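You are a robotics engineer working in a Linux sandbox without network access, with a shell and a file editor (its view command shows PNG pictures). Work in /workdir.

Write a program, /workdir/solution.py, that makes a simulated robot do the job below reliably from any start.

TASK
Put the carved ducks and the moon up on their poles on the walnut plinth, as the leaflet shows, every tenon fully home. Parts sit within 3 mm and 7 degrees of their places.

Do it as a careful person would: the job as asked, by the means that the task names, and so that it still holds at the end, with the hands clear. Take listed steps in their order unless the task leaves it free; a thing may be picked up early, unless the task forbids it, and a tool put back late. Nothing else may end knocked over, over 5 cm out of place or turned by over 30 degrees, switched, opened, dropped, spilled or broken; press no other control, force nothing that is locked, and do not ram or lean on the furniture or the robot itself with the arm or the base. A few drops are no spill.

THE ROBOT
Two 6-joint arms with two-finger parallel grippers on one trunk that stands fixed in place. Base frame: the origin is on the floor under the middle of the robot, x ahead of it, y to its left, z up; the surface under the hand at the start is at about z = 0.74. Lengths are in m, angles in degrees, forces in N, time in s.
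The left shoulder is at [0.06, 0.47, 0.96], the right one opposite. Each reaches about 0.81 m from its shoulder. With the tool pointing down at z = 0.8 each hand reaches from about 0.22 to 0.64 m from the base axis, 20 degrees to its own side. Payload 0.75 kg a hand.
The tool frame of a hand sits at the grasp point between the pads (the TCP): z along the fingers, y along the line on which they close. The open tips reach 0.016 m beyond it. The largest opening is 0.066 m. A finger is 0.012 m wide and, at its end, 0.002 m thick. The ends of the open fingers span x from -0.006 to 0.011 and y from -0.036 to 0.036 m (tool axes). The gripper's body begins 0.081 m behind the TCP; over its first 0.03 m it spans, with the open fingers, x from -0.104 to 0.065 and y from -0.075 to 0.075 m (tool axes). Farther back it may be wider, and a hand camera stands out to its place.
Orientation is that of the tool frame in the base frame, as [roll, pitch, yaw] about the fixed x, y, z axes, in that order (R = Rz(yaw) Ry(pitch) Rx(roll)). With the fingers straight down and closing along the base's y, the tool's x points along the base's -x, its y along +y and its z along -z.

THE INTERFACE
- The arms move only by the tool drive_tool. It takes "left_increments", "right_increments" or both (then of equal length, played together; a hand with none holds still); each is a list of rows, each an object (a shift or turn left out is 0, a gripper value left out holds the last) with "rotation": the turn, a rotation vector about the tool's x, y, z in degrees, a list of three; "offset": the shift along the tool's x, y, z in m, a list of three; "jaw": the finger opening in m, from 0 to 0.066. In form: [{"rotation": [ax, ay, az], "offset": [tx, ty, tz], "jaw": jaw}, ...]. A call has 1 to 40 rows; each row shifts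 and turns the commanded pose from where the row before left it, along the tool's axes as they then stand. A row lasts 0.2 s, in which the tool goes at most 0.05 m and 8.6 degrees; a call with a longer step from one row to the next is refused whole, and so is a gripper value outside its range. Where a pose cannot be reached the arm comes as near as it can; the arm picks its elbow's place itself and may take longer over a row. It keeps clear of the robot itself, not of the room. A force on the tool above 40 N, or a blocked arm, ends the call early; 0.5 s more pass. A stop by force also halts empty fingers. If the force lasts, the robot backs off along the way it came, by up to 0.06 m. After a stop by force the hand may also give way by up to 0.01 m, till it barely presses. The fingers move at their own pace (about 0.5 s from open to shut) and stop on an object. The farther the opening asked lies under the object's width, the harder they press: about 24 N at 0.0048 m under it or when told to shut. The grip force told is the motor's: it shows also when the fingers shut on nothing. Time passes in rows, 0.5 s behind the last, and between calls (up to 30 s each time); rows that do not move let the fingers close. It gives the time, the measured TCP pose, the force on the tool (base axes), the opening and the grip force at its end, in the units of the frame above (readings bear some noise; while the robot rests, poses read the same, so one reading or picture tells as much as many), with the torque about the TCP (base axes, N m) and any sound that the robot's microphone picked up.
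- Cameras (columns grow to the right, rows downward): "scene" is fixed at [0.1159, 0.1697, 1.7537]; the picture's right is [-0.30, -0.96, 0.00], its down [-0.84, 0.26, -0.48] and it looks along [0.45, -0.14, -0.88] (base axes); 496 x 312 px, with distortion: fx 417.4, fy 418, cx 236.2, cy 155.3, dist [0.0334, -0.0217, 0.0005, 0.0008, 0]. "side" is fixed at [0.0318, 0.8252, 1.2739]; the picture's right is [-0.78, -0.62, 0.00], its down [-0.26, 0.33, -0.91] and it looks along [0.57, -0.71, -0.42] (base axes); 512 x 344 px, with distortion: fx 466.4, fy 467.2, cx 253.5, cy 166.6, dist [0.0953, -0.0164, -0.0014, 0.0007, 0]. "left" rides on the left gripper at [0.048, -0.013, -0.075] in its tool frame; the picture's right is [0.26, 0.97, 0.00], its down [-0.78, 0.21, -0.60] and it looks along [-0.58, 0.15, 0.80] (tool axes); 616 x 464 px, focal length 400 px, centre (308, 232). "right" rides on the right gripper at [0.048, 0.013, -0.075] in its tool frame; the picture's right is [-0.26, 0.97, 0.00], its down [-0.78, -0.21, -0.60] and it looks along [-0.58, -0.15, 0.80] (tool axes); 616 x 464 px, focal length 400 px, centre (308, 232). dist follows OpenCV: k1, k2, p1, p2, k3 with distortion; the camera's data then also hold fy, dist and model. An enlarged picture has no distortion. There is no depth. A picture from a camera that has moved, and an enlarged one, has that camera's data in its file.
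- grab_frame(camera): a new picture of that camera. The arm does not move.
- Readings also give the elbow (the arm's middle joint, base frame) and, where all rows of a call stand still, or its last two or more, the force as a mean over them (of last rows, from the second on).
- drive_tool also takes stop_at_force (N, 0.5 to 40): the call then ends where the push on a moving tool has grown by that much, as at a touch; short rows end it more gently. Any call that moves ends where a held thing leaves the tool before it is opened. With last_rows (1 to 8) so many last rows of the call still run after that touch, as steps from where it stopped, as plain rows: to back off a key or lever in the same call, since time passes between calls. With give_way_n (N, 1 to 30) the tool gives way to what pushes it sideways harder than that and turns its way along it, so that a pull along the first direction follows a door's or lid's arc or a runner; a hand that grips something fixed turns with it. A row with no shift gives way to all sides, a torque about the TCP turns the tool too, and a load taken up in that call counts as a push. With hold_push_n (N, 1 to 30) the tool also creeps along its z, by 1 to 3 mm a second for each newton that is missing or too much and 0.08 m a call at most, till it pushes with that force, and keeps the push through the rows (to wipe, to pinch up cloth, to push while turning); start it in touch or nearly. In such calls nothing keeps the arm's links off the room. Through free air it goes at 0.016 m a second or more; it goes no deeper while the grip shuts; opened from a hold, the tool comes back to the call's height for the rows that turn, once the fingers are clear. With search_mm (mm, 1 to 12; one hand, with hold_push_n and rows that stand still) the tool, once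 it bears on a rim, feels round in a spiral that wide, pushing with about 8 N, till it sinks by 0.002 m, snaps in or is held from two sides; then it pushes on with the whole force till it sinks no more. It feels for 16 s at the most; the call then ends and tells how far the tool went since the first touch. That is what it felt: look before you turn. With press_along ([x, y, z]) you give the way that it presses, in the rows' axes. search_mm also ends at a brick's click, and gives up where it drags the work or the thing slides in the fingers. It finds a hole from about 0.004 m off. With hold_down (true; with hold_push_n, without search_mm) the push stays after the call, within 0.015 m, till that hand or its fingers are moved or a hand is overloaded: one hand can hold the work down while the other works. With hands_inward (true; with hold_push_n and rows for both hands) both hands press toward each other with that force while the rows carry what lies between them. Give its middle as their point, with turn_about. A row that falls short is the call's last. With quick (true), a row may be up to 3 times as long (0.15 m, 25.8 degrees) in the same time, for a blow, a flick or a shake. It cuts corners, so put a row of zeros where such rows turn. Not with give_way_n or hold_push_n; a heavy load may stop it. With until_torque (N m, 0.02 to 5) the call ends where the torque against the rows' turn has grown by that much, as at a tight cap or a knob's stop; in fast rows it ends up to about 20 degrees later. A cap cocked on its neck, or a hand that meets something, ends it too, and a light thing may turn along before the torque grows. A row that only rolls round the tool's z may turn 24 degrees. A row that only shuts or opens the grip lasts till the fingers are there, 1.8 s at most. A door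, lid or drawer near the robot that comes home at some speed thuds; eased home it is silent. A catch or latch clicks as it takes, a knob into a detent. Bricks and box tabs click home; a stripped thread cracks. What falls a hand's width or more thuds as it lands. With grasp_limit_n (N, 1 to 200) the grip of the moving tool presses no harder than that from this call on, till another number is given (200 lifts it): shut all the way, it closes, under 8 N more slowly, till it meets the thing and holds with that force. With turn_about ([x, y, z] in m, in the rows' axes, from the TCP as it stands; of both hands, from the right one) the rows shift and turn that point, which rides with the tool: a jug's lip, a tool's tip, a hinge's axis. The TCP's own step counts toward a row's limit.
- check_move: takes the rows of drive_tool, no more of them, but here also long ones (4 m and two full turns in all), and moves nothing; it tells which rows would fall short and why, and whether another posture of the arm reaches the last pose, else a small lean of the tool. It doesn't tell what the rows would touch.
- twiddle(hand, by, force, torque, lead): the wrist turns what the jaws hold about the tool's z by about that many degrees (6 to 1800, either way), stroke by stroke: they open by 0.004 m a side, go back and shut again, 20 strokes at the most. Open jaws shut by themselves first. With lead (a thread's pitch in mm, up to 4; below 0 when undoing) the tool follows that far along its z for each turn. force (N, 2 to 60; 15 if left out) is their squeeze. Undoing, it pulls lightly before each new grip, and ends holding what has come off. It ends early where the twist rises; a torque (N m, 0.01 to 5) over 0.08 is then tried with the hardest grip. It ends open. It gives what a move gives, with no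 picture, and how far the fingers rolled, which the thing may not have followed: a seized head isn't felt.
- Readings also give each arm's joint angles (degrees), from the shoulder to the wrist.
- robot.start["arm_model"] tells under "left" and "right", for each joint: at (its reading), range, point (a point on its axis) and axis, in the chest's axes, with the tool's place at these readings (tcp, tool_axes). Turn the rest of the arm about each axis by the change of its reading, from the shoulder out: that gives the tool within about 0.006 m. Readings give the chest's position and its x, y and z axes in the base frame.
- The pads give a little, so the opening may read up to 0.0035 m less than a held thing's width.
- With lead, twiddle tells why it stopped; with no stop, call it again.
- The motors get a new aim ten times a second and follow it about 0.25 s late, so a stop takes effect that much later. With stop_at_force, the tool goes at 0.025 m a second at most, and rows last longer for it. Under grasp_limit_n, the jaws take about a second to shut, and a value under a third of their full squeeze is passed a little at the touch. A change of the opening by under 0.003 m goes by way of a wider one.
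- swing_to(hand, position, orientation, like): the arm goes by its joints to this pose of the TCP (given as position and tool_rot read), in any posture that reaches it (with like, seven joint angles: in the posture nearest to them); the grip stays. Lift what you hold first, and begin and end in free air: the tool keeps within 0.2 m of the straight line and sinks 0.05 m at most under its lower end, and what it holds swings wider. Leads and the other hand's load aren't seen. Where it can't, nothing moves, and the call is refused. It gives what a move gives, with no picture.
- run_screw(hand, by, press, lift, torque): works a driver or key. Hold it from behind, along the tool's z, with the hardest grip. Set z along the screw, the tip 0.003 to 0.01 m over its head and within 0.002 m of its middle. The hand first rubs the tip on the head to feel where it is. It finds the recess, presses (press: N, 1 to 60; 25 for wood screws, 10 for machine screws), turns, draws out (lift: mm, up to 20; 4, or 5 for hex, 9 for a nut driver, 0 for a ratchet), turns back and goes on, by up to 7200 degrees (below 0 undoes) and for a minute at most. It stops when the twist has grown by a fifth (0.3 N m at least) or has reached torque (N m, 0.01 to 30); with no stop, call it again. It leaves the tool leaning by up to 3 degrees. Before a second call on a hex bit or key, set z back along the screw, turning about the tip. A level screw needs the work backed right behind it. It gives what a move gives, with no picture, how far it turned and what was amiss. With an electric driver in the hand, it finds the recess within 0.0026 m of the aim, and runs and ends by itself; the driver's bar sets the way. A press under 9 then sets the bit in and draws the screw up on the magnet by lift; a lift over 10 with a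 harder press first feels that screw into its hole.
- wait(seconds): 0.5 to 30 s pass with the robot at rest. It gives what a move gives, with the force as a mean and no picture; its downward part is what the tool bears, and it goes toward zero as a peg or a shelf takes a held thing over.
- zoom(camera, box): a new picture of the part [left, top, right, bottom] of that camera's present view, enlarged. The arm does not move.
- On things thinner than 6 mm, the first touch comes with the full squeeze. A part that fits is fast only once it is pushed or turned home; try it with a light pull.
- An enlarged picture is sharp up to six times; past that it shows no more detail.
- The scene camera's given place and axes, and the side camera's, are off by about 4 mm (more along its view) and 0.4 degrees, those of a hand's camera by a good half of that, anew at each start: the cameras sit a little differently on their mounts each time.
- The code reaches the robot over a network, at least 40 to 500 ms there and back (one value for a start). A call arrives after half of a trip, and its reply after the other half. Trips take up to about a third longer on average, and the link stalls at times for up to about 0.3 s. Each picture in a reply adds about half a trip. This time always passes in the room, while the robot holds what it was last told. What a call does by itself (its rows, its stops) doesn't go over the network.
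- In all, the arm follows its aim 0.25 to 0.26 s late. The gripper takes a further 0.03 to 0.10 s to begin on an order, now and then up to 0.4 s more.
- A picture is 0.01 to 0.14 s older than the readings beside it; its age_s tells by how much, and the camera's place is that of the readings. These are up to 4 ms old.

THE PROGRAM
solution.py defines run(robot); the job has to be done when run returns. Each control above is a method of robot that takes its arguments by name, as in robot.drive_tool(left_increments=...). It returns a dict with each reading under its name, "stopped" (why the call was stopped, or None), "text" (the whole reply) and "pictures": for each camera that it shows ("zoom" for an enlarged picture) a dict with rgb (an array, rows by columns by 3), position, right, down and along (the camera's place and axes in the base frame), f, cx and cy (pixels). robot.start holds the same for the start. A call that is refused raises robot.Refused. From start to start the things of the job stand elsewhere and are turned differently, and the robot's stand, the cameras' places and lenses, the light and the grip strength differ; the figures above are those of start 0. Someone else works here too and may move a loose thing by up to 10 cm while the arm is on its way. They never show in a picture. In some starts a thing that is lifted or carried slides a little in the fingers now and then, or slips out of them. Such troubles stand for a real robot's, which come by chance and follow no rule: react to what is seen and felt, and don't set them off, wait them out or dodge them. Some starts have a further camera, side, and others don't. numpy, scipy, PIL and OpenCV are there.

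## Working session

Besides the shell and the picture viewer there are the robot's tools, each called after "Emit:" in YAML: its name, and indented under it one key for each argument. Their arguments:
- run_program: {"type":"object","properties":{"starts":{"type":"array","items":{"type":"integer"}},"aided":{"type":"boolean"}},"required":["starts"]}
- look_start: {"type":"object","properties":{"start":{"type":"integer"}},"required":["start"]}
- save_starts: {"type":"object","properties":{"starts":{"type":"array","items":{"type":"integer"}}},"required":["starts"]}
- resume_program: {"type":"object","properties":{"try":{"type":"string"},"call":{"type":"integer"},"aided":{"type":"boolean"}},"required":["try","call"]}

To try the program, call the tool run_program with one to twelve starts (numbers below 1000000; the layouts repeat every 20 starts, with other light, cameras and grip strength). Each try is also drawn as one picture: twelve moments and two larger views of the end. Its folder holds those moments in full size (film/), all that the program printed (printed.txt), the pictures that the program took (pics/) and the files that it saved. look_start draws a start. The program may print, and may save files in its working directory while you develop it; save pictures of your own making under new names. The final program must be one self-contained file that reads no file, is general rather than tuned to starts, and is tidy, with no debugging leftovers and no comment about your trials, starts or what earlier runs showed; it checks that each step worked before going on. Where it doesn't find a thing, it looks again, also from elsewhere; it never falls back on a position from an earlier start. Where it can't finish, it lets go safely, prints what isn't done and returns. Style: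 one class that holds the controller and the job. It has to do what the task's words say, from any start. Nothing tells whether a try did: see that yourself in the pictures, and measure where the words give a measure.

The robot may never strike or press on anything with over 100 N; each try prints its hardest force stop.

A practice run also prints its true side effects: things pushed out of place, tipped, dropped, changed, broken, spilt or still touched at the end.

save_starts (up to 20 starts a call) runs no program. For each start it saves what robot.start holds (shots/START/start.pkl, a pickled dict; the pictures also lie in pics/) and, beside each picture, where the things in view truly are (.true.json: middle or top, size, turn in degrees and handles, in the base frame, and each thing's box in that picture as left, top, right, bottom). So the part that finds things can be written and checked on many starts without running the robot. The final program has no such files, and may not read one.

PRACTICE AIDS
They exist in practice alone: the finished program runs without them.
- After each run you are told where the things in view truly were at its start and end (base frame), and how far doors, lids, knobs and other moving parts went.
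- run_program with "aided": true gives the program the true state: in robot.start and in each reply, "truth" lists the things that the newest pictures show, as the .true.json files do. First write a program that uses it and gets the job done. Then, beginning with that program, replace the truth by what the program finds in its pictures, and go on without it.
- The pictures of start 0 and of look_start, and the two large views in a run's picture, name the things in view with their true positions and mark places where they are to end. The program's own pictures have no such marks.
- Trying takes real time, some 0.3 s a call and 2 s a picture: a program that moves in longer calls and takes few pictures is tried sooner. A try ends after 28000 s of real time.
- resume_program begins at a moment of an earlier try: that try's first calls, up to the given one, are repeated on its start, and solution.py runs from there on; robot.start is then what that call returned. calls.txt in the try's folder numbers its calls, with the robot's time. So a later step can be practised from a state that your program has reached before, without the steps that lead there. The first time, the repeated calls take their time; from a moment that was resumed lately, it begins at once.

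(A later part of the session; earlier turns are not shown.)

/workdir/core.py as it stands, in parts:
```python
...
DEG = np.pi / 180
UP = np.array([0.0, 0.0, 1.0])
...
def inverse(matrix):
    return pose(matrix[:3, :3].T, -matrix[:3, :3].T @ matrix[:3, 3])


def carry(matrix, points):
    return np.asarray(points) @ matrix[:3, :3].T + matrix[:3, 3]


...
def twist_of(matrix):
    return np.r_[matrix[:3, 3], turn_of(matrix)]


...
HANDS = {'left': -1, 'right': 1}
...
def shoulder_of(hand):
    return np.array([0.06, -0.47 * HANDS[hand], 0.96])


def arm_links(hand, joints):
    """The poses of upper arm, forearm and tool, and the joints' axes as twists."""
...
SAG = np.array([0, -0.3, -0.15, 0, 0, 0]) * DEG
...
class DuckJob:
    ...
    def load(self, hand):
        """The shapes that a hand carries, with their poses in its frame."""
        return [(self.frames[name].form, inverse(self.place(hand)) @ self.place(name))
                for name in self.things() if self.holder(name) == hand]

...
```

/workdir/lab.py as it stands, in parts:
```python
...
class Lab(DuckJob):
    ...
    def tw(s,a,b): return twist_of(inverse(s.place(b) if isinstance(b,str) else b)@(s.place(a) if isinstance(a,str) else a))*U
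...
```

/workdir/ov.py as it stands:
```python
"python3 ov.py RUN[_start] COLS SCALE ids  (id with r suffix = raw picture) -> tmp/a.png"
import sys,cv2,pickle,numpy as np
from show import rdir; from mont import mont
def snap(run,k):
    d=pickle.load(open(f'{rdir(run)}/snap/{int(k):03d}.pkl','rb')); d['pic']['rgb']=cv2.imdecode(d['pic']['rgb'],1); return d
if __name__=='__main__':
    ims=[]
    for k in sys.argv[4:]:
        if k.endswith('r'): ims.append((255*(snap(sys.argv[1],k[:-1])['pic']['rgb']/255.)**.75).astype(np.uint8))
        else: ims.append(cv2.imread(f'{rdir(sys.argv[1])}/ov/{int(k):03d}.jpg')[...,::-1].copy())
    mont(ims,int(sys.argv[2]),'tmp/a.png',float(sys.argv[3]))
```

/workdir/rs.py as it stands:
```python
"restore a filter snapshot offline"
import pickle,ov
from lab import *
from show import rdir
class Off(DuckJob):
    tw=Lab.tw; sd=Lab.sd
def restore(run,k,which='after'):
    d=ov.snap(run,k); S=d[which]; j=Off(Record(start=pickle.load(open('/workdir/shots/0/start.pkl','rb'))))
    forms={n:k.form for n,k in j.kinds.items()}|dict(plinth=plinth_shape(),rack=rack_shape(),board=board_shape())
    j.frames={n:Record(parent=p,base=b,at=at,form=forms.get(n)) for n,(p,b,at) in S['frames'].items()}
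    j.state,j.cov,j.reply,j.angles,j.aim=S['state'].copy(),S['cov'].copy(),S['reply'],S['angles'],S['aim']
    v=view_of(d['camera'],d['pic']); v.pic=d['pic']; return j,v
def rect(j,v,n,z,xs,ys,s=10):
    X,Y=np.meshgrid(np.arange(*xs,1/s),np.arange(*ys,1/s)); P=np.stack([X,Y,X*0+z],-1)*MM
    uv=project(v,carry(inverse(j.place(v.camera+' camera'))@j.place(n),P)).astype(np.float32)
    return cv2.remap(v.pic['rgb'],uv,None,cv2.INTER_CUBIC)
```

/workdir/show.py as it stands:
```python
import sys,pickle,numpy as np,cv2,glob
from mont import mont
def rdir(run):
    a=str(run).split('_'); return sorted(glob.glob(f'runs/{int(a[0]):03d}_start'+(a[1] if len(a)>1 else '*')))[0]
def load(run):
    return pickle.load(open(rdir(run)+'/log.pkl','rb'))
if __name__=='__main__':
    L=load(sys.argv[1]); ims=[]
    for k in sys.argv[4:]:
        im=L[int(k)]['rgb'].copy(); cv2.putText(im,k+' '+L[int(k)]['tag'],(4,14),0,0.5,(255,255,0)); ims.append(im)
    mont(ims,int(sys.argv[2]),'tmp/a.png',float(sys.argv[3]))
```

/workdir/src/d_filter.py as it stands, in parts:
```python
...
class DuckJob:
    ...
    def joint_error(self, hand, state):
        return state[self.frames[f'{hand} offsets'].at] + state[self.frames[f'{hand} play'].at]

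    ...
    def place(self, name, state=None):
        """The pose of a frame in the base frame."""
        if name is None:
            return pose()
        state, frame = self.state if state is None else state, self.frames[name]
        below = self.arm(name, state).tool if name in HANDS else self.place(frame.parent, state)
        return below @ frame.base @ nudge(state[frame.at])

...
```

Emit:
run_program:
  starts: [0,4,9]

```text
start 0: the program ran to its end; ended at 354 s after 224 calls; force stops 0; side effects: middle pole is still touched; picture: runs/018_start0/film.png
truly, at the start (base frame, m): walnut plinth middle [0.546, 0.125, 0.758], turned -85.0 degrees; shortest pole middle [0.51, 0.345, 0.787], turned -90.0 degrees; cherry duck body middle [0.587, -0.11, 0.767], turned -90.0 degrees; cherry duck head middle [0.523, -0.216, 0.781], turned -90.0 degrees; short pole middle [0.51, 0.475, 0.8], turned -90.0 degrees; black duck body middle [0.459, -0.11, 0.767], turned -90.0 degrees; black duck head middle [0.651, -0.216, 0.781], turned -90.0 degrees; middle pole middle [0.51, 0.41, 0.812], turned -90.0 degrees; pale duck body middle [0.523, -0.11, 0.767], turned -90.0 degrees; pale duck head middle [0.459, -0.216, 0.781], turned -90.0 degrees; long pole middle [0.61, 0.475, 0.825], turned -90.0 degrees; walnut duck body middle [0.651, -0.11, 0.767], turned -90.0 degrees; walnut duck head middle [0.587, -0.216, 0.781], turned -90.0 degrees; longest pole middle [0.61, 0.41, 0.837], turned -90.0 degrees; gilded moon middle [0.61, 0.345, 0.789], turned -90.0 degrees; duck board middle [0.555, -0.155, 0.751], turned -90.0 degrees
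truly, at the end (base frame, m): walnut plinth middle [0.546, 0.125, 0.758], turned -85.0 degrees; shortest pole middle [0.51, 0.345, 0.787], turned -90.0 degrees; cherry duck body middle [0.587, -0.11, 0.767], turned -90.0 degrees; cherry duck head middle [0.523, -0.216, 0.781], turned -90.0 degrees; short pole middle [0.51, 0.475, 0.8], turned -90.0 degrees; black duck body middle [0.459, -0.11, 0.767], turned -90.0 degrees; black duck head middle [0.651, -0.216, 0.781], turned -90.0 degrees; middle pole middle [0.592, 0.015, 0.842], turned 6.0 degrees; pale duck body middle [0.523, -0.11, 0.767], turned -90.0 degrees; pale duck head middle [0.459, -0.216, 0.781], turned -90.0 degrees; long pole middle [0.61, 0.475, 0.825], turned -90.0 degrees; walnut duck body middle [0.651, -0.11, 0.767], turned -90.0 degrees; walnut duck head middle [0.587, -0.216, 0.781], turned -90.0 degrees; longest pole middle [0.61, 0.41, 0.837], turned -90.0 degrees; gilded moon middle [0.61, 0.345, 0.789], turned -90.0 degrees; duck board middle [0.555, -0.155, 0.751], turned -90.0 degrees
[[4 4 2 2 2]
 [4 4 9 3 2]
 [3 3 5 4 2]]

start 4: the program ran to its end; ended at 331 s after 242 calls; force stops 0; side effects: middle pole is still touched; picture: runs/018_start4/film.png
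truly, at the start (base frame, m): walnut plinth middle [0.543, 0.125, 0.758], turned -84.0 degrees; shortest pole middle [0.517, 0.351, 0.787], turned -85.0 degrees; cherry duck body middle [0.587, -0.11, 0.767], turned -90.0 degrees; cherry duck head middle [0.523, -0.216, 0.781], turned -90.0 degrees; short pole middle [0.506, 0.48, 0.8], turned -85.0 degrees; black duck body middle [0.459, -0.11, 0.767], turned -90.0 degrees; black duck head middle [0.651, -0.216, 0.781], turned -90.0 degrees; middle pole middle [0.511, 0.416, 0.812], turned -85.0 degrees; pale duck body middle [0.523, -0.11, 0.767], turned -90.0 degrees; pale duck head middle [0.459, -0.216, 0.781], turned -90.0 degrees; long pole middle [0.605, 0.489, 0.825], turned -85.0 degrees; walnut duck body middle [0.651, -0.11, 0.767], turned -90.0 degrees; walnut duck head middle [0.587, -0.216, 0.781], turned -90.0 degrees; longest pole middle [0.611, 0.424, 0.837], turned -85.0 degrees; gilded moon middle [0.617, 0.36, 0.789], turned -85.0 degrees; duck board middle [0.555, -0.155, 0.751], turned -90.0 degrees
truly, at the end (base frame, m): walnut plinth middle [0.538, 0.126, 0.758], turned -86.0 degrees; shortest pole middle [0.517, 0.351, 0.787], turned -85.0 degrees; cherry duck body middle [0.587, -0.11, 0.767], turned -90.0 degrees; cherry duck head middle [0.523, -0.216, 0.781], turned -90.0 degrees; short pole middle [0.506, 0.48, 0.8], turned -85.0 degrees; black duck body middle [0.459, -0.11, 0.767], turned -90.0 degrees; black duck head middle [0.651, -0.216, 0.781], turned -90.0 degrees; middle pole middle [0.58, 0.013, 0.844], turned -85.0 degrees; pale duck body middle [0.523, -0.11, 0.767], turned -90.0 degrees; pale duck head middle [0.459, -0.216, 0.781], turned -90.0 degrees; long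 pole middle [0.605, 0.489, 0.825], turned -85.0 degrees; walnut duck body middle [0.651, -0.11, 0.767], turned -90.0 degrees; walnut duck head middle [0.587, -0.216, 0.781], turned -90.0 degrees; longest pole middle [0.611, 0.424, 0.837], turned -85.0 degrees; gilded moon middle [0.617, 0.36, 0.789], turned -85.0 degrees; duck board middle [0.555, -0.155, 0.751], turned -90.0 degrees
[[3 3 3 3 6]
 [9 5 9 3 9]
 [9 4 4 2 3]]

start 9: the program ran to its end; ended at 281 s after 170 calls; force stops 0; side effects: middle pole is still touched; picture: runs/018_start9/film.png
truly, at the start (base frame, m): walnut plinth middle [0.537, 0.127, 0.758], turned -99.0 degrees; shortest pole middle [0.522, 0.343, 0.787], turned -94.0 degrees; cherry duck body middle [0.587, -0.11, 0.767], turned -90.0 degrees; cherry duck head middle [0.523, -0.216, 0.781], turned -90.0 degrees; short pole middle [0.531, 0.473, 0.8], turned -94.0 degrees; black duck body middle [0.459, -0.11, 0.767], turned -90.0 degrees; black duck head middle [0.651, -0.216, 0.781], turned -90.0 degrees; middle pole middle [0.527, 0.408, 0.812], turned -94.0 degrees; pale duck body middle [0.523, -0.11, 0.767], turned -90.0 degrees; pale duck head middle [0.459, -0.216, 0.781], turned -90.0 degrees; long pole middle [0.631, 0.465, 0.825], turned -94.0 degrees; walnut duck body middle [0.651, -0.11, 0.767], turned -90.0 degrees; walnut duck head middle [0.587, -0.216, 0.781], turned -90.0 degrees; longest pole middle [0.626, 0.4, 0.837], turned -94.0 degrees; gilded moon middle [0.622, 0.336, 0.789], turned -94.0 degrees; blue duster middle [0.484, 0.624, 0.755]
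truly, at the end (base frame, m): walnut plinth middle [0.537, 0.127, 0.758], turned -99.0 degrees; shortest pole middle [0.522, 0.343, 0.787], turned -94.0 degrees; cherry duck body middle [0.587, -0.11, 0.767], turned -90.0 degrees; cherry duck head middle [0.523, -0.216, 0.781], turned -90.0 degrees; short pole middle [0.531, 0.472, 0.8], turned -94.0 degrees; black duck body middle [0.459, -0.11, 0.767], turned -90.0 degrees; black duck head middle [0.651, -0.216, 0.781], turned -90.0 degrees; middle pole middle [0.558, 0.005, 0.86], turned 170.0 degrees; pale duck body middle [0.523, -0.11, 0.767], turned -90.0 degrees; pale duck head middle [0.459, -0.216, 0.781], turned -90.0 degrees; long pole middle [0.631, 0.465, 0.825], turned -94.0 degrees; walnut duck body middle [0.651, -0.11, 0.767], turned -90.0 degrees; walnut duck head middle [0.587, -0.216, 0.781], turned -90.0 degrees; longest pole middle [0.626, 0.4, 0.837], turned -94.0 degrees; gilded moon middle [0.622, 0.336, 0.789], turned -94.0 degrees; duck board middle [0.555, -0.155, 0.751], turned -90.0 degrees
[170] SETBACK a place is out of reach
```

```bash
cd /workdir && for s in 0 4 9; do echo == $s; grep '\] T' runs/018_start$s/notes.txt | sed 's/  */ /g; s/\[ /[/g; s/ \]/]/g' | cut -d' ' -f3- | cut -c1-200; done; tail -5 runs/018_start9/notes.txt
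```

```text
== 0
1 0 4 [3. -0.7 15.8] [-1.4 0.5 14.7] [-2.2 0.8 14.3] [0.6 2. 11.4] [0.3 1.2 7.] [-0.5 0.5 -0.3] 5.7
1.2 0.8 4 [1.3 -1.3 17.6] [-0.1 0.4 16.2] [0.7 0.9 13.2] [-0.4 1.5 12.4] [1.5 1.1 6.4] [1.2 0.4 2.1] 2.3
2 1.4 3 [0.8 0.9 18.2] [-0.9 1. 17.4] [2.7 0.1 11.7] [1.4 0.8 7.5] [0.3 -0. -1.8] 4.1
seen [-0.2 0.9 -3.6]
1 0 4 [1.4 -0.2 17.8] [-0.6 0. 15.8] [-1.6 -0.4 14.3] [-1.2 0.2 13.9] [1.4 1.3 3.4] [-0.6 -0.2 -0.2] 3.4
1.2 0.8 4 [0.3 0. 17.2] [-0.4 -0.2 16.1] [-1.9 -0.2 13.1] [1. 0.6 10.6] [1.7 1. 6.4] [1.1 0.8 -0.8] 2.8
2 1.4 3 [2.9 -0.9 15.6] [-1.6 1.5 15.7] [1.4 -0.8 12.4] [1.6 1. 9.] [1. 0.7 -1.] 2.7
seen [-0.3 0.9 1.2]
1 0 2 [1. 0.2 16.1] [-1.9 0.4 14.5] [0.2 1.7 9.5] [-0.7 1.4 1.4] 3.2
1.2 0.8 9 [2.1 0.8 13.6] [-2.8 -0.6 16.2] [-0.1 -0.8 13.6] [0.7 -0.4 13.5] [0.3 -0. 13.2] [-0.4 -0.3 13.3] [-0.5 -0.3 13.2] 2.3
seen [-1.2 -0.4 14.7]
2 1.4 5 [2.6 1.3 17.1] [-0. -0.9 14.3] [0.3 -0.8 14.] [-0.5 -0.9 13.7] [0.6 1.4 12.5] [3.5 2.4 4.8] [1.4 1.9 -0.2] 4.3
seen [-0. 0.4 1.1]
1 0 2 [2.6 -1.2 14.1] [-0.3 1.6 16.] [-0.3 0.9 9.6] [-0.6 0.6 1.9] 2.8
1.2 0.8 3 [3. -1.2 13.6] [-1.2 2. 15.1] [0.6 0.6 10.5] [0.7 0.8 8.6] [-1. 0.2 -0.4] 2.8
2 1.4 4 [2.9 2.7 17.7] [-2.3 1.2 16.7] [0.8 -0.5 12.4] [2.7 -0.9 13.2] [0.5 0.3 4.9] [0.5 0.8 0.9] 1.5
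seen [0.2 0.1 2.7]
1 0 2 [-0.1 0.8 17.1] [-0.8 1.4 17.] [0.1 0.2 8.] [-0.2 -0.2 0.5] 2.6
1.2 0.8 2 [1.9 -0.7 16.1] [0.8 -0.4 13.2] [0.4 0.8 9.4] [-1. 0.4 3.9] 2.4
2 1.4 2 [2.3 0.2 16.8] [1.8 0.9 14.5] [0.4 0.4 9.9] [-0.4 0.3 -0.2] 2.0
seen [0.1 -0.1 2.6]
== 4
1 0 3 [1.7 1. 14.3] [-0.2 1.2 17.] [-1. 0.1 12.8] [-0.5 0.7 9.8] [-1.8 0.8 4.4] 4.9
1.2 0.8 9 [2.7 -0.9 12.9] [-1.7 0. 14.4] [-1.2 0.2 13.1] [-0.6 0.1 13.1] [0.1 0.1 13.] [0.1 0.1 13.1] [-0.6 0.1 13.] 8.1
seen [-1.3 0.9 14.2]
2 1.4 9 [1.4 0.1 16.7] [-0.6 0.5 14.3] [-0.9 0.4 14.1] [-0.2 0.3 14.] [0.2 0.2 13.8] [0.3 0.3 13.8] [1. 0.1 13.9] 7.8
seen [-0.5 0.3 13.7]
1 0 3 [2.3 -1.4 13.6] [-1.4 0.9 14.1] [-1.6 0.6 13.3] [1.5 -2.1 8.4] [0.6 -1.7 -0.4] 3.8
1.2 0.8 5 [2.9 -0.5 13.4] [-0.7 1.4 16.4] [-1.7 -0.8 13.1] [-0.9 -1.1 12.7] [1.3 -1.8 11.1] [2. -1.9 3.5] [0.1 -0.8 -0.6] 2.2
2 1.4 4 [2.4 1.1 21.] [-0. -0. 16.5] [-0.9 -1.3 15.] [1.7 -1.4 12.4] [1.9 -0.9 3.2] [0.1 -0.6 1.4] 3.8
seen [0.1 0. 3.9]
1 0 3 [2.2 0.2 15.6] [-2.4 0.2 15.7] [-0.3 0.7 12.4] [0.7 -0.4 5.7] [0.8 -0.6 0.2] 4.1
1.2 0.8 9 [0.6 -0.1 16.6] [-2.7 -1.4 18.3] [-2. -0.4 13.8] [-0.8 -0.1 13.7] [-0.3 -0.3 13.6] [1.4 -0.1 13.4] [1.4 -0.3 13.3] 9.2
seen [-2.5 0. 13.1]
2 1.4 4 [3.7 0.8 13.1] [1. 1.5 19.2] [0.8 0.5 12.9] [-0.6 -1.9 10.1] [1.6 -1.5 6.2] [0.9 -1.1 -1.1] 2.2
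seen [-0. -0.5 0.2]
1 0 3 [-0.4 -3. 13.5] [0.9 2.1 17.3] [-0.8 -0.3 11.8] [-0.8 -0.2 7.4] [-0.9 -0.5 1.6] 3.1
1.2 0.8 3 [2. 0.5 14.6] [1.9 -1.2 11.8] [-0.1 -0.8 10.3] [0.6 -0.5 5.4] [-1.2 -0.3 5.3] 2.3
2 1.4 2 [2.2 0.8 21.3] [1.4 0.6 13.5] [-0.5 -0.8 7.] [0.1 -0.7 5.] 1.8
seen [-0. -0.6 8.2]
1 0 6 [0.7 1.6 18.] [-1.3 -2. 16.2] [-3. -1.2 13.9] [-2.4 -0.9 14.] [-0.8 -0.6 13.7] [-0.9 0.1 13.6] [2.5 0.5 4.6] [1.2 -0.2 0.] 6.3
1.2 0.8 9 [3.6 0.3 13.5] [-1.3 -0.1 15.7] [-1. -0.6 14.] [-0.4 -1.6 13.6] [-0.4 -1.6 13.8] [-0.6 -1.5 13.7] [-0.8 -1. 13.5] 7.4
seen [-4.8 0.2 14.]
2 1.4 3 [2.6 2.2 18.2] [2.2 -0.3 14.4] [-0.3 -0. 12.9] [1.7 -0.8 6.3] [0.3 -0.8 4.2] 2.2
seen [-0.1 -0.2 3.6]
== 9
1 0 5 [2.4 -0. 15.8] [-2. 0.9 17.2] [-2. 0.3 13.6] [-0.9 0.9 13.6] [-1.5 0.5 12.6] [1.2 0.5 3.5] [1.4 1. -0.4] 3.9
1.2 0.8 9 [0.9 0.1 17.8] [0.7 -0.6 13.3] [-1.6 1. 13.4] [-1.4 1.3 13.] [-0.6 0.2 13.5] [-0.7 -0.4 13.3] [-0.3 -0.2 13.4] 6.0
seen [-1.8 -2.5 13.]
2 1.4 4 [2.6 0.4 12.7] [0.3 0.5 14.4] [-0.5 1.9 14.] [1.9 0.1 11.2] [1.8 0.4 8.9] [-0.4 0.1 -0.8] 2.7
seen [0.5 -0.1 0.4]
1 0 2 [2.3 -1.2 14.3] [-0.3 0.1 14.] [0.6 0.2 8.8] [-0.2 0.7 2.7] 3.7
1.2 0.8 3 [2.8 0.5 16.4] [0.5 0.7 12.4] [-0.6 0.2 12.5] [0.2 0. 8.6] [-0.6 0.5 -0.2] 2.6
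2 1.4 9 [1.9 0.8 16.2] [0.9 -1.9 15.9] [0.4 -1.7 13.9] [-0.3 -0.2 13.6] [0.1 0.7 13.3] [0.2 0.7 13.7] [-0.3 0.8 13.7] 8.0
seen [-2.8 -1. 13.]
1 0 4 [-0.1 -0.7 19.] [-0.9 0.2 13.8] [-0.6 0.3 11.8] [-1. 0.3 11.8] [0.3 0.6 6.6] [-0.1 0.6 0.4] 2.6
1.2 0.8 9 [0.9 0.3 17.1] [-0.3 0.3 14.2] [0.2 0. 14.] [-1.8 -0.5 14.3] [-1.3 -0.5 14.2] [-0.3 -0.1 14.3] [-0.1 0.4 13.9] 5.8
seen [-3.4 -1.8 12.8]
2 1.4 5 [0.7 0.2 21.4] [0.3 0.5 13.4] [-0. 0.5 12.7] [0.6 0.6 10.7] [0.2 0.3 10.6] [-0.1 0.4 9.3] [0.9 0.5 0.3] 5.9
seen [0.6 0.5 0.]
[163] T   seen [0.6 0.5 0. ]
[170] pic 38 right f1049 0.3s plinth:83 rack:49 cherryB:75 middleP:85
[170] pic 39 left f400 0.7s board:75 walnutB:77 middleP:82
[170] pic 40 scene f2566 0.3s plinth:90
[170] SETBACK a place is out of reach
```

```bash
cd /workdir && cat > t10.py <<'E'
import pickle,glob,sys
from core import *
np.set_printoptions(precision=2,suppress=True,linewidth=200,formatter={'float':lambda v:f'{v:5.2f}'})
D=pickle.load(open(glob.glob(f'runs/{sys.argv[1]}/data.pkl')[0],'rb')); R=[d for d in D if d['h']=='left']
for a,b in list(zip(R,R[1:]))[int(sys.argv[2]):int(sys.argv[3])]:
    print(b['n'],f"{b['t']-a['t']:4.1f}",'dq',(b['q']-a['q'])[:5]/DEG,'aim-q',(b['aim']-SAG-b['q'])[:5]/DEG,np.round(arm_links('left',b['q']).tool[2,3]*1000,1),b['F'])
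E
python3 t10.py 018_start0 18 62
```

```text
50  5.3 dq [-0.57  1.02  1.64 -2.88 -0.94] aim-q [ 0.16  0.16  1.26 -0.13 -0.27] 895.7 [-2.8, 3.5, 2.3]
51  1.8 dq [ 0.63 -0.51  1.75 -0.31 -0.24] aim-q [ 0.13  0.86 -0.40 -0.01 -0.23] 890.8 [-8.1, 11.9, 1.8]
52  1.0 dq [ 0.01 -0.04  0.38 -0.14 -0.51] aim-q [-0.01  0.04 -0.38  0.14  0.51] 889.2 [-0.8, 0.2, -1.6]
57  6.0 dq [-0.19  1.37 -3.29  0.70  1.77] aim-q [ 0.50  0.77  0.59 -0.40 -0.04] 892.9 [1.8, -3.4, 1.3]
58  1.8 dq [ 0.29 -0.23  1.01 -0.69  0.25] aim-q [ 0.21  1.01 -0.42  0.28 -0.30] 890.6 [-3.6, 7.1, 2.4]
59  1.6 dq [-0.17  1.14 -2.24  0.87 -0.11] aim-q [-0.25  0.76  0.35 -0.28 -0.35] 889.8 [-10.2, 10.7, 2.7]
60  1.6 dq [ 0.16  0.13  0.12 -0.77 -0.25] aim-q [ 0.19  0.59  0.92  0.10 -0.11] 889.5 [1.9, -2.3, 4.1]
61  2.0 dq [-0.03 -0.66  1.42  0.39 -0.30] aim-q [-0.38 -0.15 -0.51  0.12  0.48] 886.8 [10.3, -13.7, -0.9]
62  1.8 dq [ 0.00  0.58 -0.23 -0.43 -0.13] aim-q [-0.38  0.87 -0.91 -0.01  0.46] 882.6 [-7.3, 8.5, 3.2]
63  1.6 dq [-0.01  1.20 -0.99 -0.26  0.01] aim-q [-0.37  0.47  0.26 -0.30 -0.34] 875.6 [-10.3, 13.2, 5.7]
64  1.6 dq [-0.36 -1.46 -0.55  1.79  1.25] aim-q [ 0.06 -1.16 -0.63 -0.07  0.25] 891.8 [4.6, -8.0, -5.2]
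65  1.2 dq [ 0.29 -0.19 -0.04 -0.43  0.06] aim-q [ 0.30 -1.19  0.83 -0.22 -0.42] 895.5 [6.6, -8.5, -4.6]
66  2.0 dq [ 0.02 -0.52  1.47 -0.81 -0.61] aim-q [ 0.30  0.52  0.73 -0.05 -0.37] 894.1 [-0.3, 0.7, 1.6]
67  1.5 dq [ 0.04 -0.00  0.33 -0.22 -0.52] aim-q [ 0.25  1.18  0.23 -0.10 -0.11] 892.6 [1.9, -2.1, 2.3]
68  1.6 dq [-0.13 -0.01  0.24  0.56 -0.01] aim-q [-0.22  1.18 -0.70 -0.26  0.19] 889.6 [-6.9, 8.5, 2.4]
69  1.6 dq [ 0.29  0.70 -0.83 -0.84  0.17] aim-q [ 0.09  0.55  0.15  0.13 -0.03] 889.0 [1.0, -2.5, 1.9]
70  1.8 dq [-0.14 -0.22  1.27  0.07 -0.73] aim-q [-0.37 -0.58 -0.40  0.41  0.36] 883.0 [10.7, -15.0, -2.5]
71  2.0 dq [-0.02  1.00 -1.23  0.12  0.52] aim-q [-0.37  1.09 -0.42 -0.51 -0.23] 879.0 [-1.4, -0.3, 2.3]
72  1.6 dq [-0.33 -0.73 -1.35  1.93  1.45] aim-q [ 0.03 -1.68  0.20 -0.35 -0.06] 891.4 [0.1, -0.4, -4.8]
73  1.2 dq [ 0.32 -0.74  0.78 -1.23 -0.67] aim-q [ 0.24 -0.72  0.12  0.23 -0.07] 898.4 [11.2, -14.9, -5.1]
74  1.8 dq [-0.06 -0.55  1.50 -0.47 -0.53] aim-q [ 0.33  0.65  0.74 -0.15 -0.27] 896.2 [-8.7, 13.4, 1.6]
75  1.8 dq [ 0.03 -0.03  0.10  0.22 -0.28] aim-q [ 0.31  0.68  0.63 -0.36  0.00] 895.4 [0.1, 0.1, 1.0]
76  1.8 dq [ 0.04  0.25 -0.13 -0.50 -0.20] aim-q [ 0.26  1.17 -0.28 -0.08 -0.01] 894.6 [-3.3, 4.5, 1.6]
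77  2.0 dq [ 0.03  0.12  0.63 -0.06  0.29] aim-q [-0.38  1.05 -0.21  0.38  0.00] 889.0 [-1.8, 1.7, 3.9]
78  1.6 dq [-0.03  0.79 -0.83  0.18 -0.23] aim-q [-0.35  0.45 -0.02  0.06 -0.20] 884.8 [-4.9, 6.6, 2.5]
79  1.6 dq [-0.06  1.41 -1.04 -0.28 -0.14] aim-q [-0.32  0.53 -0.11 -0.27 -0.26] 875.7 [-9.1, 11.2, 4.1]
80  1.0 dq [ 0.01 -0.07  0.27 -0.32 -0.26] aim-q [-0.01  0.07 -0.27  0.32  0.26] 875.6 [3.4, -6.9, 0.5]
84  5.3 dq [ 0.02 -2.65  0.54  1.70  1.39] aim-q [-0.02 -0.30 -1.75  0.27  0.27] 898.8 [-1.3, 1.2, -3.2]
85  1.3 dq [-0.02  0.72 -1.76 -0.62  0.58] aim-q [ 0.43  0.69  0.07 -0.37  0.12] 903.6 [-8.7, 12.8, 2.2]
86  1.8 dq [ 0.10  0.94 -0.16 -0.26 -0.19] aim-q [ 0.32 -0.03  1.07 -0.29 -0.19] 894.2 [2.8, -4.3, 0.8]
87  1.0 dq [-0.00  0.13 -0.59  0.29  0.51] aim-q [ 0.00 -0.13  0.59 -0.29 -0.51] 895.7 [-7.1, 7.9, 0.1]
92  5.8 dq [-0.08 -0.12  0.99  0.11 -0.55] aim-q [ 0.40  0.73 -0.03 -0.00  0.18] 890.3 [-9.3, 12.9, 1.4]
93  1.9 dq [ 0.12 -0.14 -0.17  0.10  0.37] aim-q [ 0.28  0.88  0.14 -0.10 -0.19] 892.8 [-9.8, 13.2, 1.7]
94  1.8 dq [-0.06  0.33 -0.22 -0.16 -0.51] aim-q [-0.28  1.51 -1.16 -0.02  0.20] 890.9 [-7.0, 9.4, 1.3]
95  1.5 dq [ 0.00  0.95 -1.63  0.21  0.63] aim-q [ 0.32  0.55  0.47  0.17 -0.14] 889.8 [-4.9, 8.3, 3.2]
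96  1.9 dq [ 0.11 -0.29  0.78 -0.46 -0.41] aim-q [ 0.21 -0.57  0.39  0.23 -0.04] 889.4 [10.7, -12.3, -0.1]
97  2.4 dq [-0.06  0.73 -0.09  0.77  0.12] aim-q [-0.33  0.10  0.48 -0.15  0.12] 879.2 [-7.2, 10.3, 2.1]
98  1.6 dq [-0.01  0.00  1.22 -1.65 -1.17] aim-q [-0.32  1.09 -0.46  0.42  0.36] 875.6 [1.0, -1.8, 3.4]
99  1.6 dq [-0.11 -1.39 -0.88  2.26  1.76] aim-q [-0.19 -1.23 -0.29 -0.57 -0.28] 891.7 [0.4, -0.3, -4.4]
100  1.2 dq [ 0.08  0.01 -1.12 -0.05  0.31] aim-q [ 0.31 -0.78  0.05 -0.39 -0.15] 899.2 [2.7, -4.6, -3.6]
101  1.8 dq [ 0.02  0.07  1.00 -0.63 -0.72] aim-q [ 0.31  0.27  1.24 -0.41 -0.33] 893.5 [-9.2, 14.0, 0.9]
102  1.4 dq [ 0.02  0.09  0.20 -0.48 -0.25] aim-q [ 0.27  0.84  0.87 -0.19 -0.34] 892.4 [-0.4, 1.2, 2.5]
103  1.6 dq [ 0.02 -0.41  1.75 -1.38 -1.19] aim-q [-0.35  1.25 -0.89  1.20  0.85] 889.4 [7.3, -11.0, 3.5]
104  1.5 dq [-0.21  0.54 -1.56  2.31  1.26] aim-q [-0.14  0.77  0.00 -0.77 -0.18] 887.1 [-8.0, 11.0, 2.1]
```

```bash
cd /workdir && cat > t10.py <<'E'
import pickle,glob,sys
from core import *
np.set_printoptions(precision=2,suppress=True,linewidth=200,formatter={'float':lambda v:f'{v:5.2f}'})
for run in ('016','018'):
  P=[]
  for f in sorted(glob.glob(f'runs/{run}_*/data.pkl')):
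    D=pickle.load(open(f,'rb'))
    for h in HANDS:
        R=[d for d in D if d['h']==h]; E=[]
        for a,b in zip(R,R[1:]):
            ta,tq=arm_links(h,b['aim']-SAG).tool,arm_links(h,b['q']).tool
            e=twist_of(inverse(tq)@ta); w=[np.linalg.norm(carry(t,-UP*.2)-shoulder_of(h)) for t in (ta,tq)]
            E.append((b['n'],np.abs(b['q']-a['q']).max()/DEG,np.r_[(b['aim']-SAG-b['q'])/DEG,e[5]/DEG,(w[0]-w[1])*1000],b['t']-a['t']))
        for a,b,c in zip(E,E[1:],E[2:]):
            if b[0]==a[0]+1 and c[0]==b[0]+1 and max(a[1],b[1],c[1])<3 and min(a[3],b[3],c[3])>1.15: P.append((a[2],b[2],c[2]))
  P=np.array(P); P-=P.mean(0); print(run,len(P),'sd',P[:,0].std(0)); print(' r1',(P[:,0]*P[:,1]).mean(0)/P[:,0].std(0)/P[:,1].std(0)); print(' r2',(P[:,0]*P[:,2]).mean(0)/P[:,0].std(0)/P[:,2].std(0))
E
python3 t10.py
```

```text
016 308 sd [ 0.20  0.40  0.45  0.29  0.30  0.26  0.52  1.10]
 r1 [ 0.27  0.23  0.33  0.05 -0.22 -0.17  0.73  0.50]
 r2 [ 0.27  0.14  0.28  0.34  0.03 -0.11  0.63  0.47]
018 240 sd [ 0.27  0.70  0.64  0.36  0.38  0.49  0.65  0.72]
 r1 [ 0.25  0.19  0.06 -0.10 -0.22 -0.27  0.49  0.08]
 r2 [-0.14 -0.13 -0.22 -0.20 -0.18 -0.20  0.20 -0.12]
```

```bash
cd /workdir && python3 - <<'E'
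from rs import *
for k in (36,37,38,39,40):
    j,v=restore('018_9',k); print(k,v.camera,j.tw('middle pole',j.place('plinth')@SEATS['middle pole'][1]),j.angles['left']/DEG,j.joint_error('left',j.state)/DEG,j.tw('middle pole','left'),j.place('plinth')[:3,3])
E
tail -22 runs/018_start9/replies.txt | cut -c1-300 | grep -i "left\|#"; python3 t10.py >/dev/null; python3 - <<'E'
import pickle,numpy as np
np.set_printoptions(precision=1,suppress=True,linewidth=200)
for d in pickle.load(open('/workdir/runs/018_start9/data.pkl','rb'))[-9:]: print(d['n'],d['h'],np.degrees(d['q']),np.degrees(d['aim']-d['q']),d['F'])
E
```

```text
36 right [  0.27  -0.68   0.73   1.27   1.09 -90.88] [ 47.61  64.03  30.18 -24.48  64.31  48.82] [ 1.96 -1.48  2.94 -1.65 -6.15 -0.65] [  47.57   -0.24   58.74 -171.69   -0.12   52.72] [0.54 0.12 0.74]
37 left [  0.06  -0.74   0.01   1.71   0.65 -90.36] [ 47.61  64.03  30.18 -24.48  64.31  48.82] [ 1.95 -1.22  2.46 -1.21 -5.82 -0.72] [  45.37   -0.77   60.36 -171.64    0.47   52.14] [0.54 0.12 0.74]
38 right [  3.36   9.88  35.34   5.02   3.51 -90.76] [ 47.32  68.65  14.03 -21.69  74.47  43.37] [ 1.91 -0.88  2.28 -1.79 -6.69 -0.73] [  45.36   -0.77   60.51 -172.99    0.04   47.53] [0.54 0.12 0.74]
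39 left [  3.44   9.91  34.53   5.26   2.96 -90.65] [ 47.32  68.65  14.03 -21.69  74.47  43.37] [ 1.77 -0.72  1.77 -0.89 -6.05 -1.84] [  42.85   -1.4    62.26 -172.9     1.3    46.59] [0.54 0.12 0.74]
40 scene [  3.63   9.87  34.57   5.27   2.97 -90.66] [ 47.32  68.65  14.03 -21.69  74.47  43.37] [ 1.76 -0.73  1.78 -0.88 -6.04 -1.86] [  42.81   -1.39   62.29 -172.91    1.29   46.56] [0.54 0.12 0.74]
#167 drive_tool []
left_position: [0.5697, 0.0223, 0.8808]
left_tool_rot: [179.2, 31.4, 174.2]
left_contact_force: [-0.4, -0.7, -0.8]
left_torque: [-0.05, -0.1, 0.02]
left_grip_width: 0.0149
left_finger_force: 33.1
left_joint angles: [47.3, 68.7, 0.0, 14.0, -21.7, 74.4, 43.4]
left_elbow: [0.2665, 0.2491, 1.0128]
left joints allow a turn about the tool's z of: [210.0, -130.0]
157 left [ 47.6  62.7  30.9 -24.2  64.4  48.6] [-0.3 -0.4 -0.9 -0.1  0.7 -0.4] [12.4, -13.5, -0.7]
158 left [ 47.5  63.   30.3 -24.1  64.8  48.4] [-0.3  0.7 -0.7 -0.3  0.4 -0.2] [-3.5, 2.7, 1.4]
159 left [ 47.6  63.6  29.3 -24.2  65.3  47.8] [ 0.2  0.1  0.3 -0.2 -0.1  0.4] [-5.2, 6.0, 0.9]
160 left [ 47.6  63.6  31.  -24.5  63.8  48.9] [-0.3  1.2 -1.3 -0.   0.6 -0.3] [0.3, -1.6, 5.9]
161 left [ 47.6  64.   30.2 -24.5  64.3  48.8] [-0.  -0.7  0.7 -0.  -0.6  0.1] [-6.6, 5.6, 0.9]
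164 left [ 47.8  64.3  26.9 -23.3  68.   47.2] [-0.1 -2.1 -0.2 -0.1 -0.1 -0.3] [4.8, -6.7, -4.2]
165 left [ 47.2  69.5  16.  -21.8  74.9  43.8] [-0.   1.9 -5.   0.5  1.8 -0.9] [-2.6, 1.7, -1.2]
166 left [ 47.3  67.5  14.6 -21.6  74.6  43.2] [ 0.4  1.6 -0.5 -0.4  0.4  0.4] [-3.5, 4.4, 0.7]
167 left [ 47.3  68.7  14.  -21.7  74.5  43.4] [ 0.  -1.4  0.4  0.1  0.1 -0.2] [-0.4, -0.7, -0.8]
```

```bash
cd /workdir
for s in 1 5 7; do echo == $s; grep -v 'pic\|checkpoint\|measure\|  settle\|  glide' runs/016_start$s/notes.txt | sed 's/  */ /g; s/\[ /[/g; s/ \]/]/g' | cut -c1-150; done
```

```text
== 1
[22] route long pole 9.6s cost 0.8 left (0, 0, np.float64(43.333333333333336)) [0.05 -0.5 -0.87]
[22] grasp long pole left
[38] shut [-2.27 -0.42 -1.86 0. 0.14 0.28] [-6.3 -1.3 -0.2] [0.02 -0.01 0.04] 14.8 32.9
[43] in hand [-0.5 -0.08 -2.25 -0.25 0.29 0.26] [0.83 0.22 0.98 0.18 0.59 0.51] 14.8 32.6
[43] route long pole 0.0s cost 0.4 left None [0.05 -0.5 -0.87]
[43] mount long pole
[49] see [-1.78 0.95 41.77 0.37 0.62 0.07] [0.47 0.31 0.35 0.21 0.28 0.42]
[59] see [-0.59 0.46 17.42 -0.5 -0.16 -0.6] [0.2 0.17 0.16 0.16 0.21 0.34]
[70] see [-0.84 -0.25 14.72 -0.46 -0.06 -0.15] [0.33 0.24 0.25 0.18 0.26 0.39]
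[80] see [-0.61 0.92 16.38 0.25 -0.07 0.24] [0.2 0.16 0.15 0.15 0.21 0.35]
[91] see [0.21 -0.46 19.54 0.11 0.13 -0.72] [0.33 0.24 0.24 0.18 0.26 0.39]
[101] see [-0.35 0.38 16.91 -0.14 -0.17 0.37] [0.2 0.16 0.14 0.14 0.21 0.35]
[112] see [0.04 0.5 1.57 0.09 0.31 -0.55] [0.34 0.22 0.26 0.18 0.27 0.38]
[119] seated [0. 0.07 0.01 0.01 0.25 -0.58]
[119] done long pole 154 353
[119] grasp board right
[134] shut [-1.06 -1.27 0.75 0.34 -0.28 0.07] [2.5 1.7 -0.3] [-0.21 -0.1 -0.12] 31.8 33.0
[142] route walnut body 1.7s cost 8.6 right (10, 0, 14) [0. 0.26 -0.97] -> left (-10, 0, 13.7)
[142] grasp walnut body right
[156] shut [0.07 0.37 -0.44 0.25 -0.09 0.34] [4.3 2.3 0.7] [-0.07 0.07 -0.02] 30.599999999999998 33.0
[161] in hand [-0.93 -0.2 -0.37 -0.13 0.35 0.26] [0.24 0.21 0.53 0.49 0.56 0.24] 30.599999999999998 32.9
[161] route walnut body 0.4s cost 7.0 right None [0.01 0.26 -0.97] -> left (-10, 0, 13.7)
[162] grasp walnut body left
[179] shut [1.04 0.24 0.65 0.14 0.28 -0.01] [-1.8 1.2 0.] [-0.21 -0.12 0.07] 26.8 32.9
[187] in hand [-0.16 -0.94 -0.72 -6.08 1.35 3.37] [0.38 0.61 0.16 0.66 0.26 0.64] 26.8 33.1
[187] route walnut body 0.0s cost 2.9 left None [-0.04 -0.76 -0.65]
[187] mount walnut body
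[193] see [-1.34 2.44 46.85 0.04 -0.28 -1.22] [0.42 0.47 0.27 0.69 0.38 0.59]
[202] see [1.02 1.29 17.45 2.49 -1.34 -1.23] [0.26 0.25 0.14 0.34 0.22 0.31]
[213] see [0.03 -0.65 15.3 0.55 -0.1 -0.53] [0.29 0.29 0.15 0.36 0.22 0.41]
[221] see [0.95 -0.62 19.82 0.43 -0.57 -0.22] [0.23 0.23 0.14 0.31 0.2 0.28]
[232] see [-0.55 0.56 1.39 1.43 0.09 -0.23] [0.29 0.28 0.31 0.36 0.21 0.37]
[239] seated [-0.17 -0.06 0.01 -0.05 -0.37 0.02]
[239] done walnut body 329 843
[239] route walnut head 4.8s cost 6.6 right (-1, 0, 39.5) [-0.23 0. -0.97] -> left (-3, 0, 18)
[239] grasp walnut head right
[254] shut [0.34 -0.51 -1.32 0.06 0.02 -0.02] [-1.5 -1.3 -0.7] [-0.01 0.03 0.02] 13.5 32.1
[259] in hand [-2.52 -2.01 -2. -3.69 1.76 0.16] [1.13 0.37 0.82 0.51 1.29 0.43] 13.299999999999999 32.8
[259] route walnut head 0.8s cost 5.5 right None [-0.22 0. -0.98] -> left (-3, 0, 18)
[260] grasp walnut head left
[277] shut [-0.11 0.52 -0.26 -0.06 0.08 -0.22] [-5.3 4. 0.7] [-0.12 -0.05 0.1] 12.9 32.7
[285] in hand [-1.66 -1.43 -2.1 -6.64 2.57 0.72] [0.2 0.46 0.16 0.39 0.2 0.38] 12.9 33.3
[285] route walnut head 0.0s cost 1.0 left None [-0.39 -0.76 -0.53]
[285] mount walnut head
[291] see [0.31 -2.76 40.46 -0.69 -0.14 -0.72] [0.6 0.37 0.39 0.59 0.73 0.92]
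[300] see [1.08 0.21 15.61 -0.29 0.45 1.25] [0.15 0.15 0.12 0.23 0.2 0.34]
[311] see [-0.25 0.43 -0.09 0.04 0.28 0.06] [0.25 0.22 0.17 0.33 0.21 0.4]
[318] RECALL walnut head
[318] recall walnut head False
[318] seated [0. 0.06 -0.03 -0.05 0.14 0.15]
[318] done walnut head 452 1081
== 5
[23] route long pole 4.7s cost 0.9 left (0, 0, np.float64(43.333333333333336)) [0. -0.5 -0.87]
[23] grasp long pole left
[36] shut [-0.75 0.32 0.74 0.09 -0.02 0.22] [2.4 0. -0.1] [-0.05 0.08 -0.04] 15.0 32.7
[41] in hand [-1.01 -0.13 0.04 -0.26 -0.45 -0.02] [0.84 0.23 1.04 0.19 0.58 0.51] 15.0 33.0
[41] route long pole 0.0s cost 0.4 left None [-0. -0.5 -0.87]
[41] mount long pole
[47] see [0.19 -2.9 46. 0.44 1.56 0.09] [0.52 0.35 0.39 0.26 0.33 0.47]
[55] see [1.18 0.23 17.59 0.19 -0.74 0.22] [0.18 0.15 0.17 0.17 0.21 0.36]
[66] see [0.68 -0.49 19.41 0.06 -0.07 -0.5] [0.35 0.25 0.25 0.19 0.27 0.4]
[75] see [0.66 -2.12 17.13 -0.27 0.02 -0.43] [0.19 0.15 0.16 0.15 0.2 0.35]
[86] see [-0.89 1.04 18.78 0.2 -0.16 0.13] [0.35 0.25 0.25 0.2 0.28 0.4]
[96] see [1.92 1.03 19.11 0.41 0.01 -0.16] [0.19 0.15 0.16 0.15 0.21 0.36]
[107] see [-0.15 0.47 0.7 -0.1 0.18 -0.52] [0.37 0.23 0.27 0.19 0.28 0.41]
[114] seated [0. -0.03 0.02 0.03 0.08 -0.72]
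[114] done long pole 198 383
[114] grasp board right
[130] shut [0.23 0.06 -0.11 -0.02 -0.32 0.28] [0.4 -0.2 0.1] [0.26 -0.16 0.15] 31.7 32.9
[138] route walnut body 1.3s cost 8.4 right (10, 0, 14) [0. 0.26 -0.97] -> left (-10, 0, 13.7)
[138] grasp walnut body right
[155] shut [-1.98 -1.02 4.5 -0.04 -0.04 0.03] [12.6 7.6 0.5] [-0.1 0.16 0.05] 30.0 33.2
[160] in hand [-0.45 -0.13 4.75 -0.47 0.12 -0.23] [0.24 0.26 0.54 0.62 0.56 0.22] 30.0 33.1
[160] route walnut body 0.7s cost 7.0 right None [0.01 0.26 -0.97] -> left (-10, 0, 13.7)
[161] grasp walnut body left
[178] shut [1.16 0.47 -0.15 -0.08 -0.06 0.04] [-0.5 1.5 -0.8] [0.04 -0.07 0.23] 26.9 32.7
[186] in hand [-2.41 0.86 -0.78 -5.66 2.47 1.26] [0.4 0.6 0.16 0.61 0.26 0.64] 26.9 32.9
[186] route walnut body 1.1s cost 2.8 left None [-0.05 -0.74 -0.67] -> right (26, 0, 15.4)
[187] grasp walnut body right
[204] shut [0.55 -0.4 0.46 -0.22 0.29 -0.23] [0.7 1.7 0.3] [0.14 -0.1 0.04] 27.599999999999998 32.8
[212] in hand [0.31 -1.6 1.06 1.71 0.24 -0.01] [0.49 0.39 0.18 0.42 0.18 0.28] 27.2 33.0
[212] route walnut body 0.7s cost 4.2 right None [-0.12 0.96 -0.25] -> left (10, 0, 14)
[213] grasp walnut body left
[230] shut [-1.1 0.09 0.84 0.17 -0.08 0.19] [-1. -0.1 0.2] [-0.07 -0.1 0.06] 30.200000000000003 32.6
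[238] in hand [-1.68 0.05 0.83 0.07 -0.13 0.4] [0.4 0.18 0.39 0.31 0.2 0.2] 30.200000000000003 32.7
[238] route walnut body 0.0s cost 0.4 left None [-0.48 -0.87 -0.12]
[238] mount walnut body
[244] see [-3.51 2.69 38.97 -0.93 -0.62 0.26] [0.48 0.31 0.34 0.34 0.23 0.37]
[252] see [-1.19 -0.11 15.72 0.06 0.25 0.69] [0.23 0.19 0.14 0.25 0.17 0.3]
[263] see [1.33 -0.56 -0.43 0.21 -0.97 0.15] [0.76 0.61 1.56 0.29 0.23 0.36]
[270] seated [-0.06 -0.1 -0.08 0.05 -0.31 -0.23]
[270] done walnut body 501 1107
[270] route walnut head 4.7s cost 6.3 right (-1, 0, 39.5) [-0.23 0.01 -0.97] -> left (-3, 0, 18)
[270] grasp walnut head right
[285] shut [1.79 -0.1 1.72 0.13 0.27 -0.24] [3.8 1.8 0.9] [-0.1 0. 0.02] 13.4 33.2
[290] in hand [-3.68 -2.91 1.01 -4.94 2.03 0.31] [1.15 0.41 0.75 0.55 1.28 0.32] 13.299999999999999 33.4
[290] route walnut head 1.1s cost 5.8 right None [-0.22 -0. -0.98] -> left (-3, 0, 18)
[291] grasp walnut head left
[306] shut [0.37 -0.13 0.26 -0.14 -0.53 0.21] [-4.5 3. -0.1] [-0.06 -0.05 0.14] 12.8 32.4
[314] in hand [-0.86 -2.27 -0.73 -3.51 2.13 -1.03] [0.22 0.49 0.17 0.42 0.21 0.36] 12.7 32.9
[314] route walnut head 0.0s cost 1.1 left None [-0.39 -0.74 -0.55]
[314] mount walnut head
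[320] see [-0.32 0.42 46.92 0.77 -0.83 -0.15] [0.7 0.45 0.44 0.65 0.71 0.92]
[328] see [0.28 -0.51 14.64 0.61 -0.65 -2.35] [0.15 0.14 0.13 0.22 0.23 0.31]
[339] see [0.33 -0.04 -0.11 1.1 0.04 -0.91] [0.28 0.24 0.18 0.34 0.23 0.39]
[346] RECALL walnut head
[346] recall walnut head False
[346] seated [0.07 0.02 -0.08 0.1 0.08 -0.24]
[346] done walnut head 658 1449
== 7
[22] route shortest pole 2.1s cost 0.8 left (0, 0, np.float64(22.5)) [0. 0.26 -0.97]
[22] grasp shortest pole left
[37] shut [1.18 1.92 1.71 -0.19 -0.15 0.18] [0.8 -0.5 0.3] [0.1 0.06 0.01] 15.0 31.1
[42] in hand [0.12 0.02 1.63 -0.25 -0.09 1.26] [0.37 0.18 0.49 0.22 0.4 0.7] 15.0 31.3
[42] route shortest pole 0.0s cost 0.4 left None [-0. 0.26 -0.97]
[42] mount shortest pole
[48] see [-1.37 -0.15 40.75 -0.24 0.94 0.17] [0.34 0.24 0.34 0.22 0.34 0.6]
[57] see [-1.47 -1.25 17.98 -0.15 0.49 0.] [0.35 0.14 0.22 0.15 0.26 0.44]
[68] see [0.33 0.25 0.4 0.19 -0.01 -0.35] [0.58 0.2 0.28 0.2 0.31 0.53]
[74] seated [-0.01 0.13 0.01 0.07 -0.07 -0.16]
[74] done shortest pole 107 220
[74] grasp board right
[90] shut [0.11 0.99 0.42 0.04 -0.06 0.2] [1.1 0.9 -0.6] [-0.05 -0.07 0.04] 31.4 31.0
[98] route cherry body 2.8s cost 8.4 right (17, 0, 14) [0. -0. -1.] -> left (-10, 0, 13.7)
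[98] grasp cherry body right
[115] shut [0.61 -0.25 -0.16 0.04 0.07 0.1] [4.4 3.9 0.1] [0.1 -0.02 0.01] 30.3 31.0
[120] in hand [-1.33 0.06 -0.07 0.08 0.36 0.22] [0.24 0.2 0.49 0.38 0.29 0.17] 30.3 30.9
[120] route cherry body 0.6s cost 7.3 right None [0.01 -0. -1.] -> left (-10, 0, 13.7)
[121] grasp cherry body left
[139] shut [0.76 0.56 0.46 0.17 -0.12 0.01] [0.9 -1.1 -0.1] [0.09 -0.05 0.11] 26.8 30.7
[147] in hand [0.18 1.1 -0.39 0.71 -2.11 0.17] [0.57 0.34 0.19 0.36 0.38 0.27] 26.8 31.3
[147] route cherry body 0.0s cost 2.5 left None [-0.62 -0.7 -0.36]
[147] mount cherry body
[154] see [1.44 -0.54 38.31 -0.72 -0.04 -0.34] [0.57 0.24 0.25 0.41 0.42 0.46]
[162] see [0.16 0.03 18.87 -0.29 0.34 0.06] [0.26 0.15 0.16 0.27 0.25 0.34]
[173] see [-0.32 0.38 -0.27 0. -0.13 0.12] [0.38 0.15 0.2 0.29 0.28 0.35]
[180] seated [-0.06 0.11 -0.14 -0.11 -0. 0.06]
[180] done cherry body 285 674
[180] route cherry head 9.9s cost 7.0 right (-1, 0, 39.5) [-0.23 0. -0.97] -> left (-2.4, 0, 12)
[180] grasp cherry head right
[196] shut [-0.34 -0.72 -0.4 0.2 -0.08 -0.03] [3.1 1.3 -0.4] [-0.02 -0.02 -0.09] 14.0 30.9
[201] in hand [-2.91 -1.27 -1.49 -0.18 4.63 3.76] [1.04 0.4 0.79 0.53 1.27 0.37] 13.100000000000001 30.8
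[201] route cherry head 1.4s cost 6.1 right None [-0.23 -0. -0.97] -> left (-2.4, 0, 12)
[202] grasp cherry head left
[217] shut [0.58 -0.46 0.17 -0.27 -0.13 0.25] [1.8 -1.8 1.] [0.08 0.07 0.02] 13.100000000000001 30.9
[225] in hand [-0.63 -3.57 -0.65 -8.61 2.26 -3.55] [0.21 0.46 0.22 0.36 0.23 0.38] 12.3 30.7
[225] route cherry head 0.0s cost 2.0 left None [-0.29 -0.64 -0.71]
[225] mount cherry head
[232] see [1.01 -0.6 41.6 0.69 -0.57 -1.05] [0.34 0.36 0.38 0.45 0.33 0.68]
[241] RECALL cherry head
[241] recall cherry head True
[241] see [0.52 -0.87 14.81 -0.41 -0.78 -11.61] [0.17 0.13 0.11 0.2 0.18 0.29]
[252] see [0.05 -0.36 16.35 0.51 -0.52 0.68] [0.21 0.16 0.15 0.23 0.2 0.36]
[261] see [0.81 -0.33 15.53 0.41 0.47 -0.37] [0.17 0.14 0.15 0.21 0.18 0.32]
[268] see [-0.42 -0.21 0.9 -0.29 0.91 -1.87] [0.23 0.21 0.16 0.32 0.19 0.37]
[274] seated [0.01 -0.17 -0.03 0.27 0.12 -0.49]
[274] done cherry head 447 1030
```

```bash
cd /workdir && grep -A12 '^\[300\] pic' runs/016_start1/notes.txt | grep pic | cut -c1-170 | head -4; tail -9 runs/016_start1/notes.txt | cut -c1-170; n=$(ls runs/016_start1/ov | tail -1 | cut -c1-3); n=$((10#$n)); python3 ov.py 016_1 2 1.2 $((n-1)) $((n-1))r $((n-3)) $n
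```

```text
[300] pic 79 right f1362 0.8s longP:82 moon:90 walnutB:72 walnutH:74
[300] pic 80 left f400 0.5s walnutB:88 walnutH:65
[300] pic 81 scene f1669 0.4s plinth:85 rack:75 walnutB:84 walnutH:73
[300] pic 82 side f2785 0.3s longP:70 walnutB:79 walnutH:74
[318] pic 85 right f1366 1.0s longP:80 longestP:89 moon:90 walnutB:78 walnutH:58
[318] pic 86 left f400 1.2s plinth:90 longP:80 walnutB:80 walnutH:59
[318] RECALL walnut head
[318] measure 85 right {'walnut head': 0.57}
[318] measure 86 left {'walnut head': 0.6}
[318] recall walnut head False
[318] seated [ 0.    0.06 -0.03 -0.05  0.14  0.15]
[318] done walnut head 452 1081
[318] checkpoint walnut_head
```

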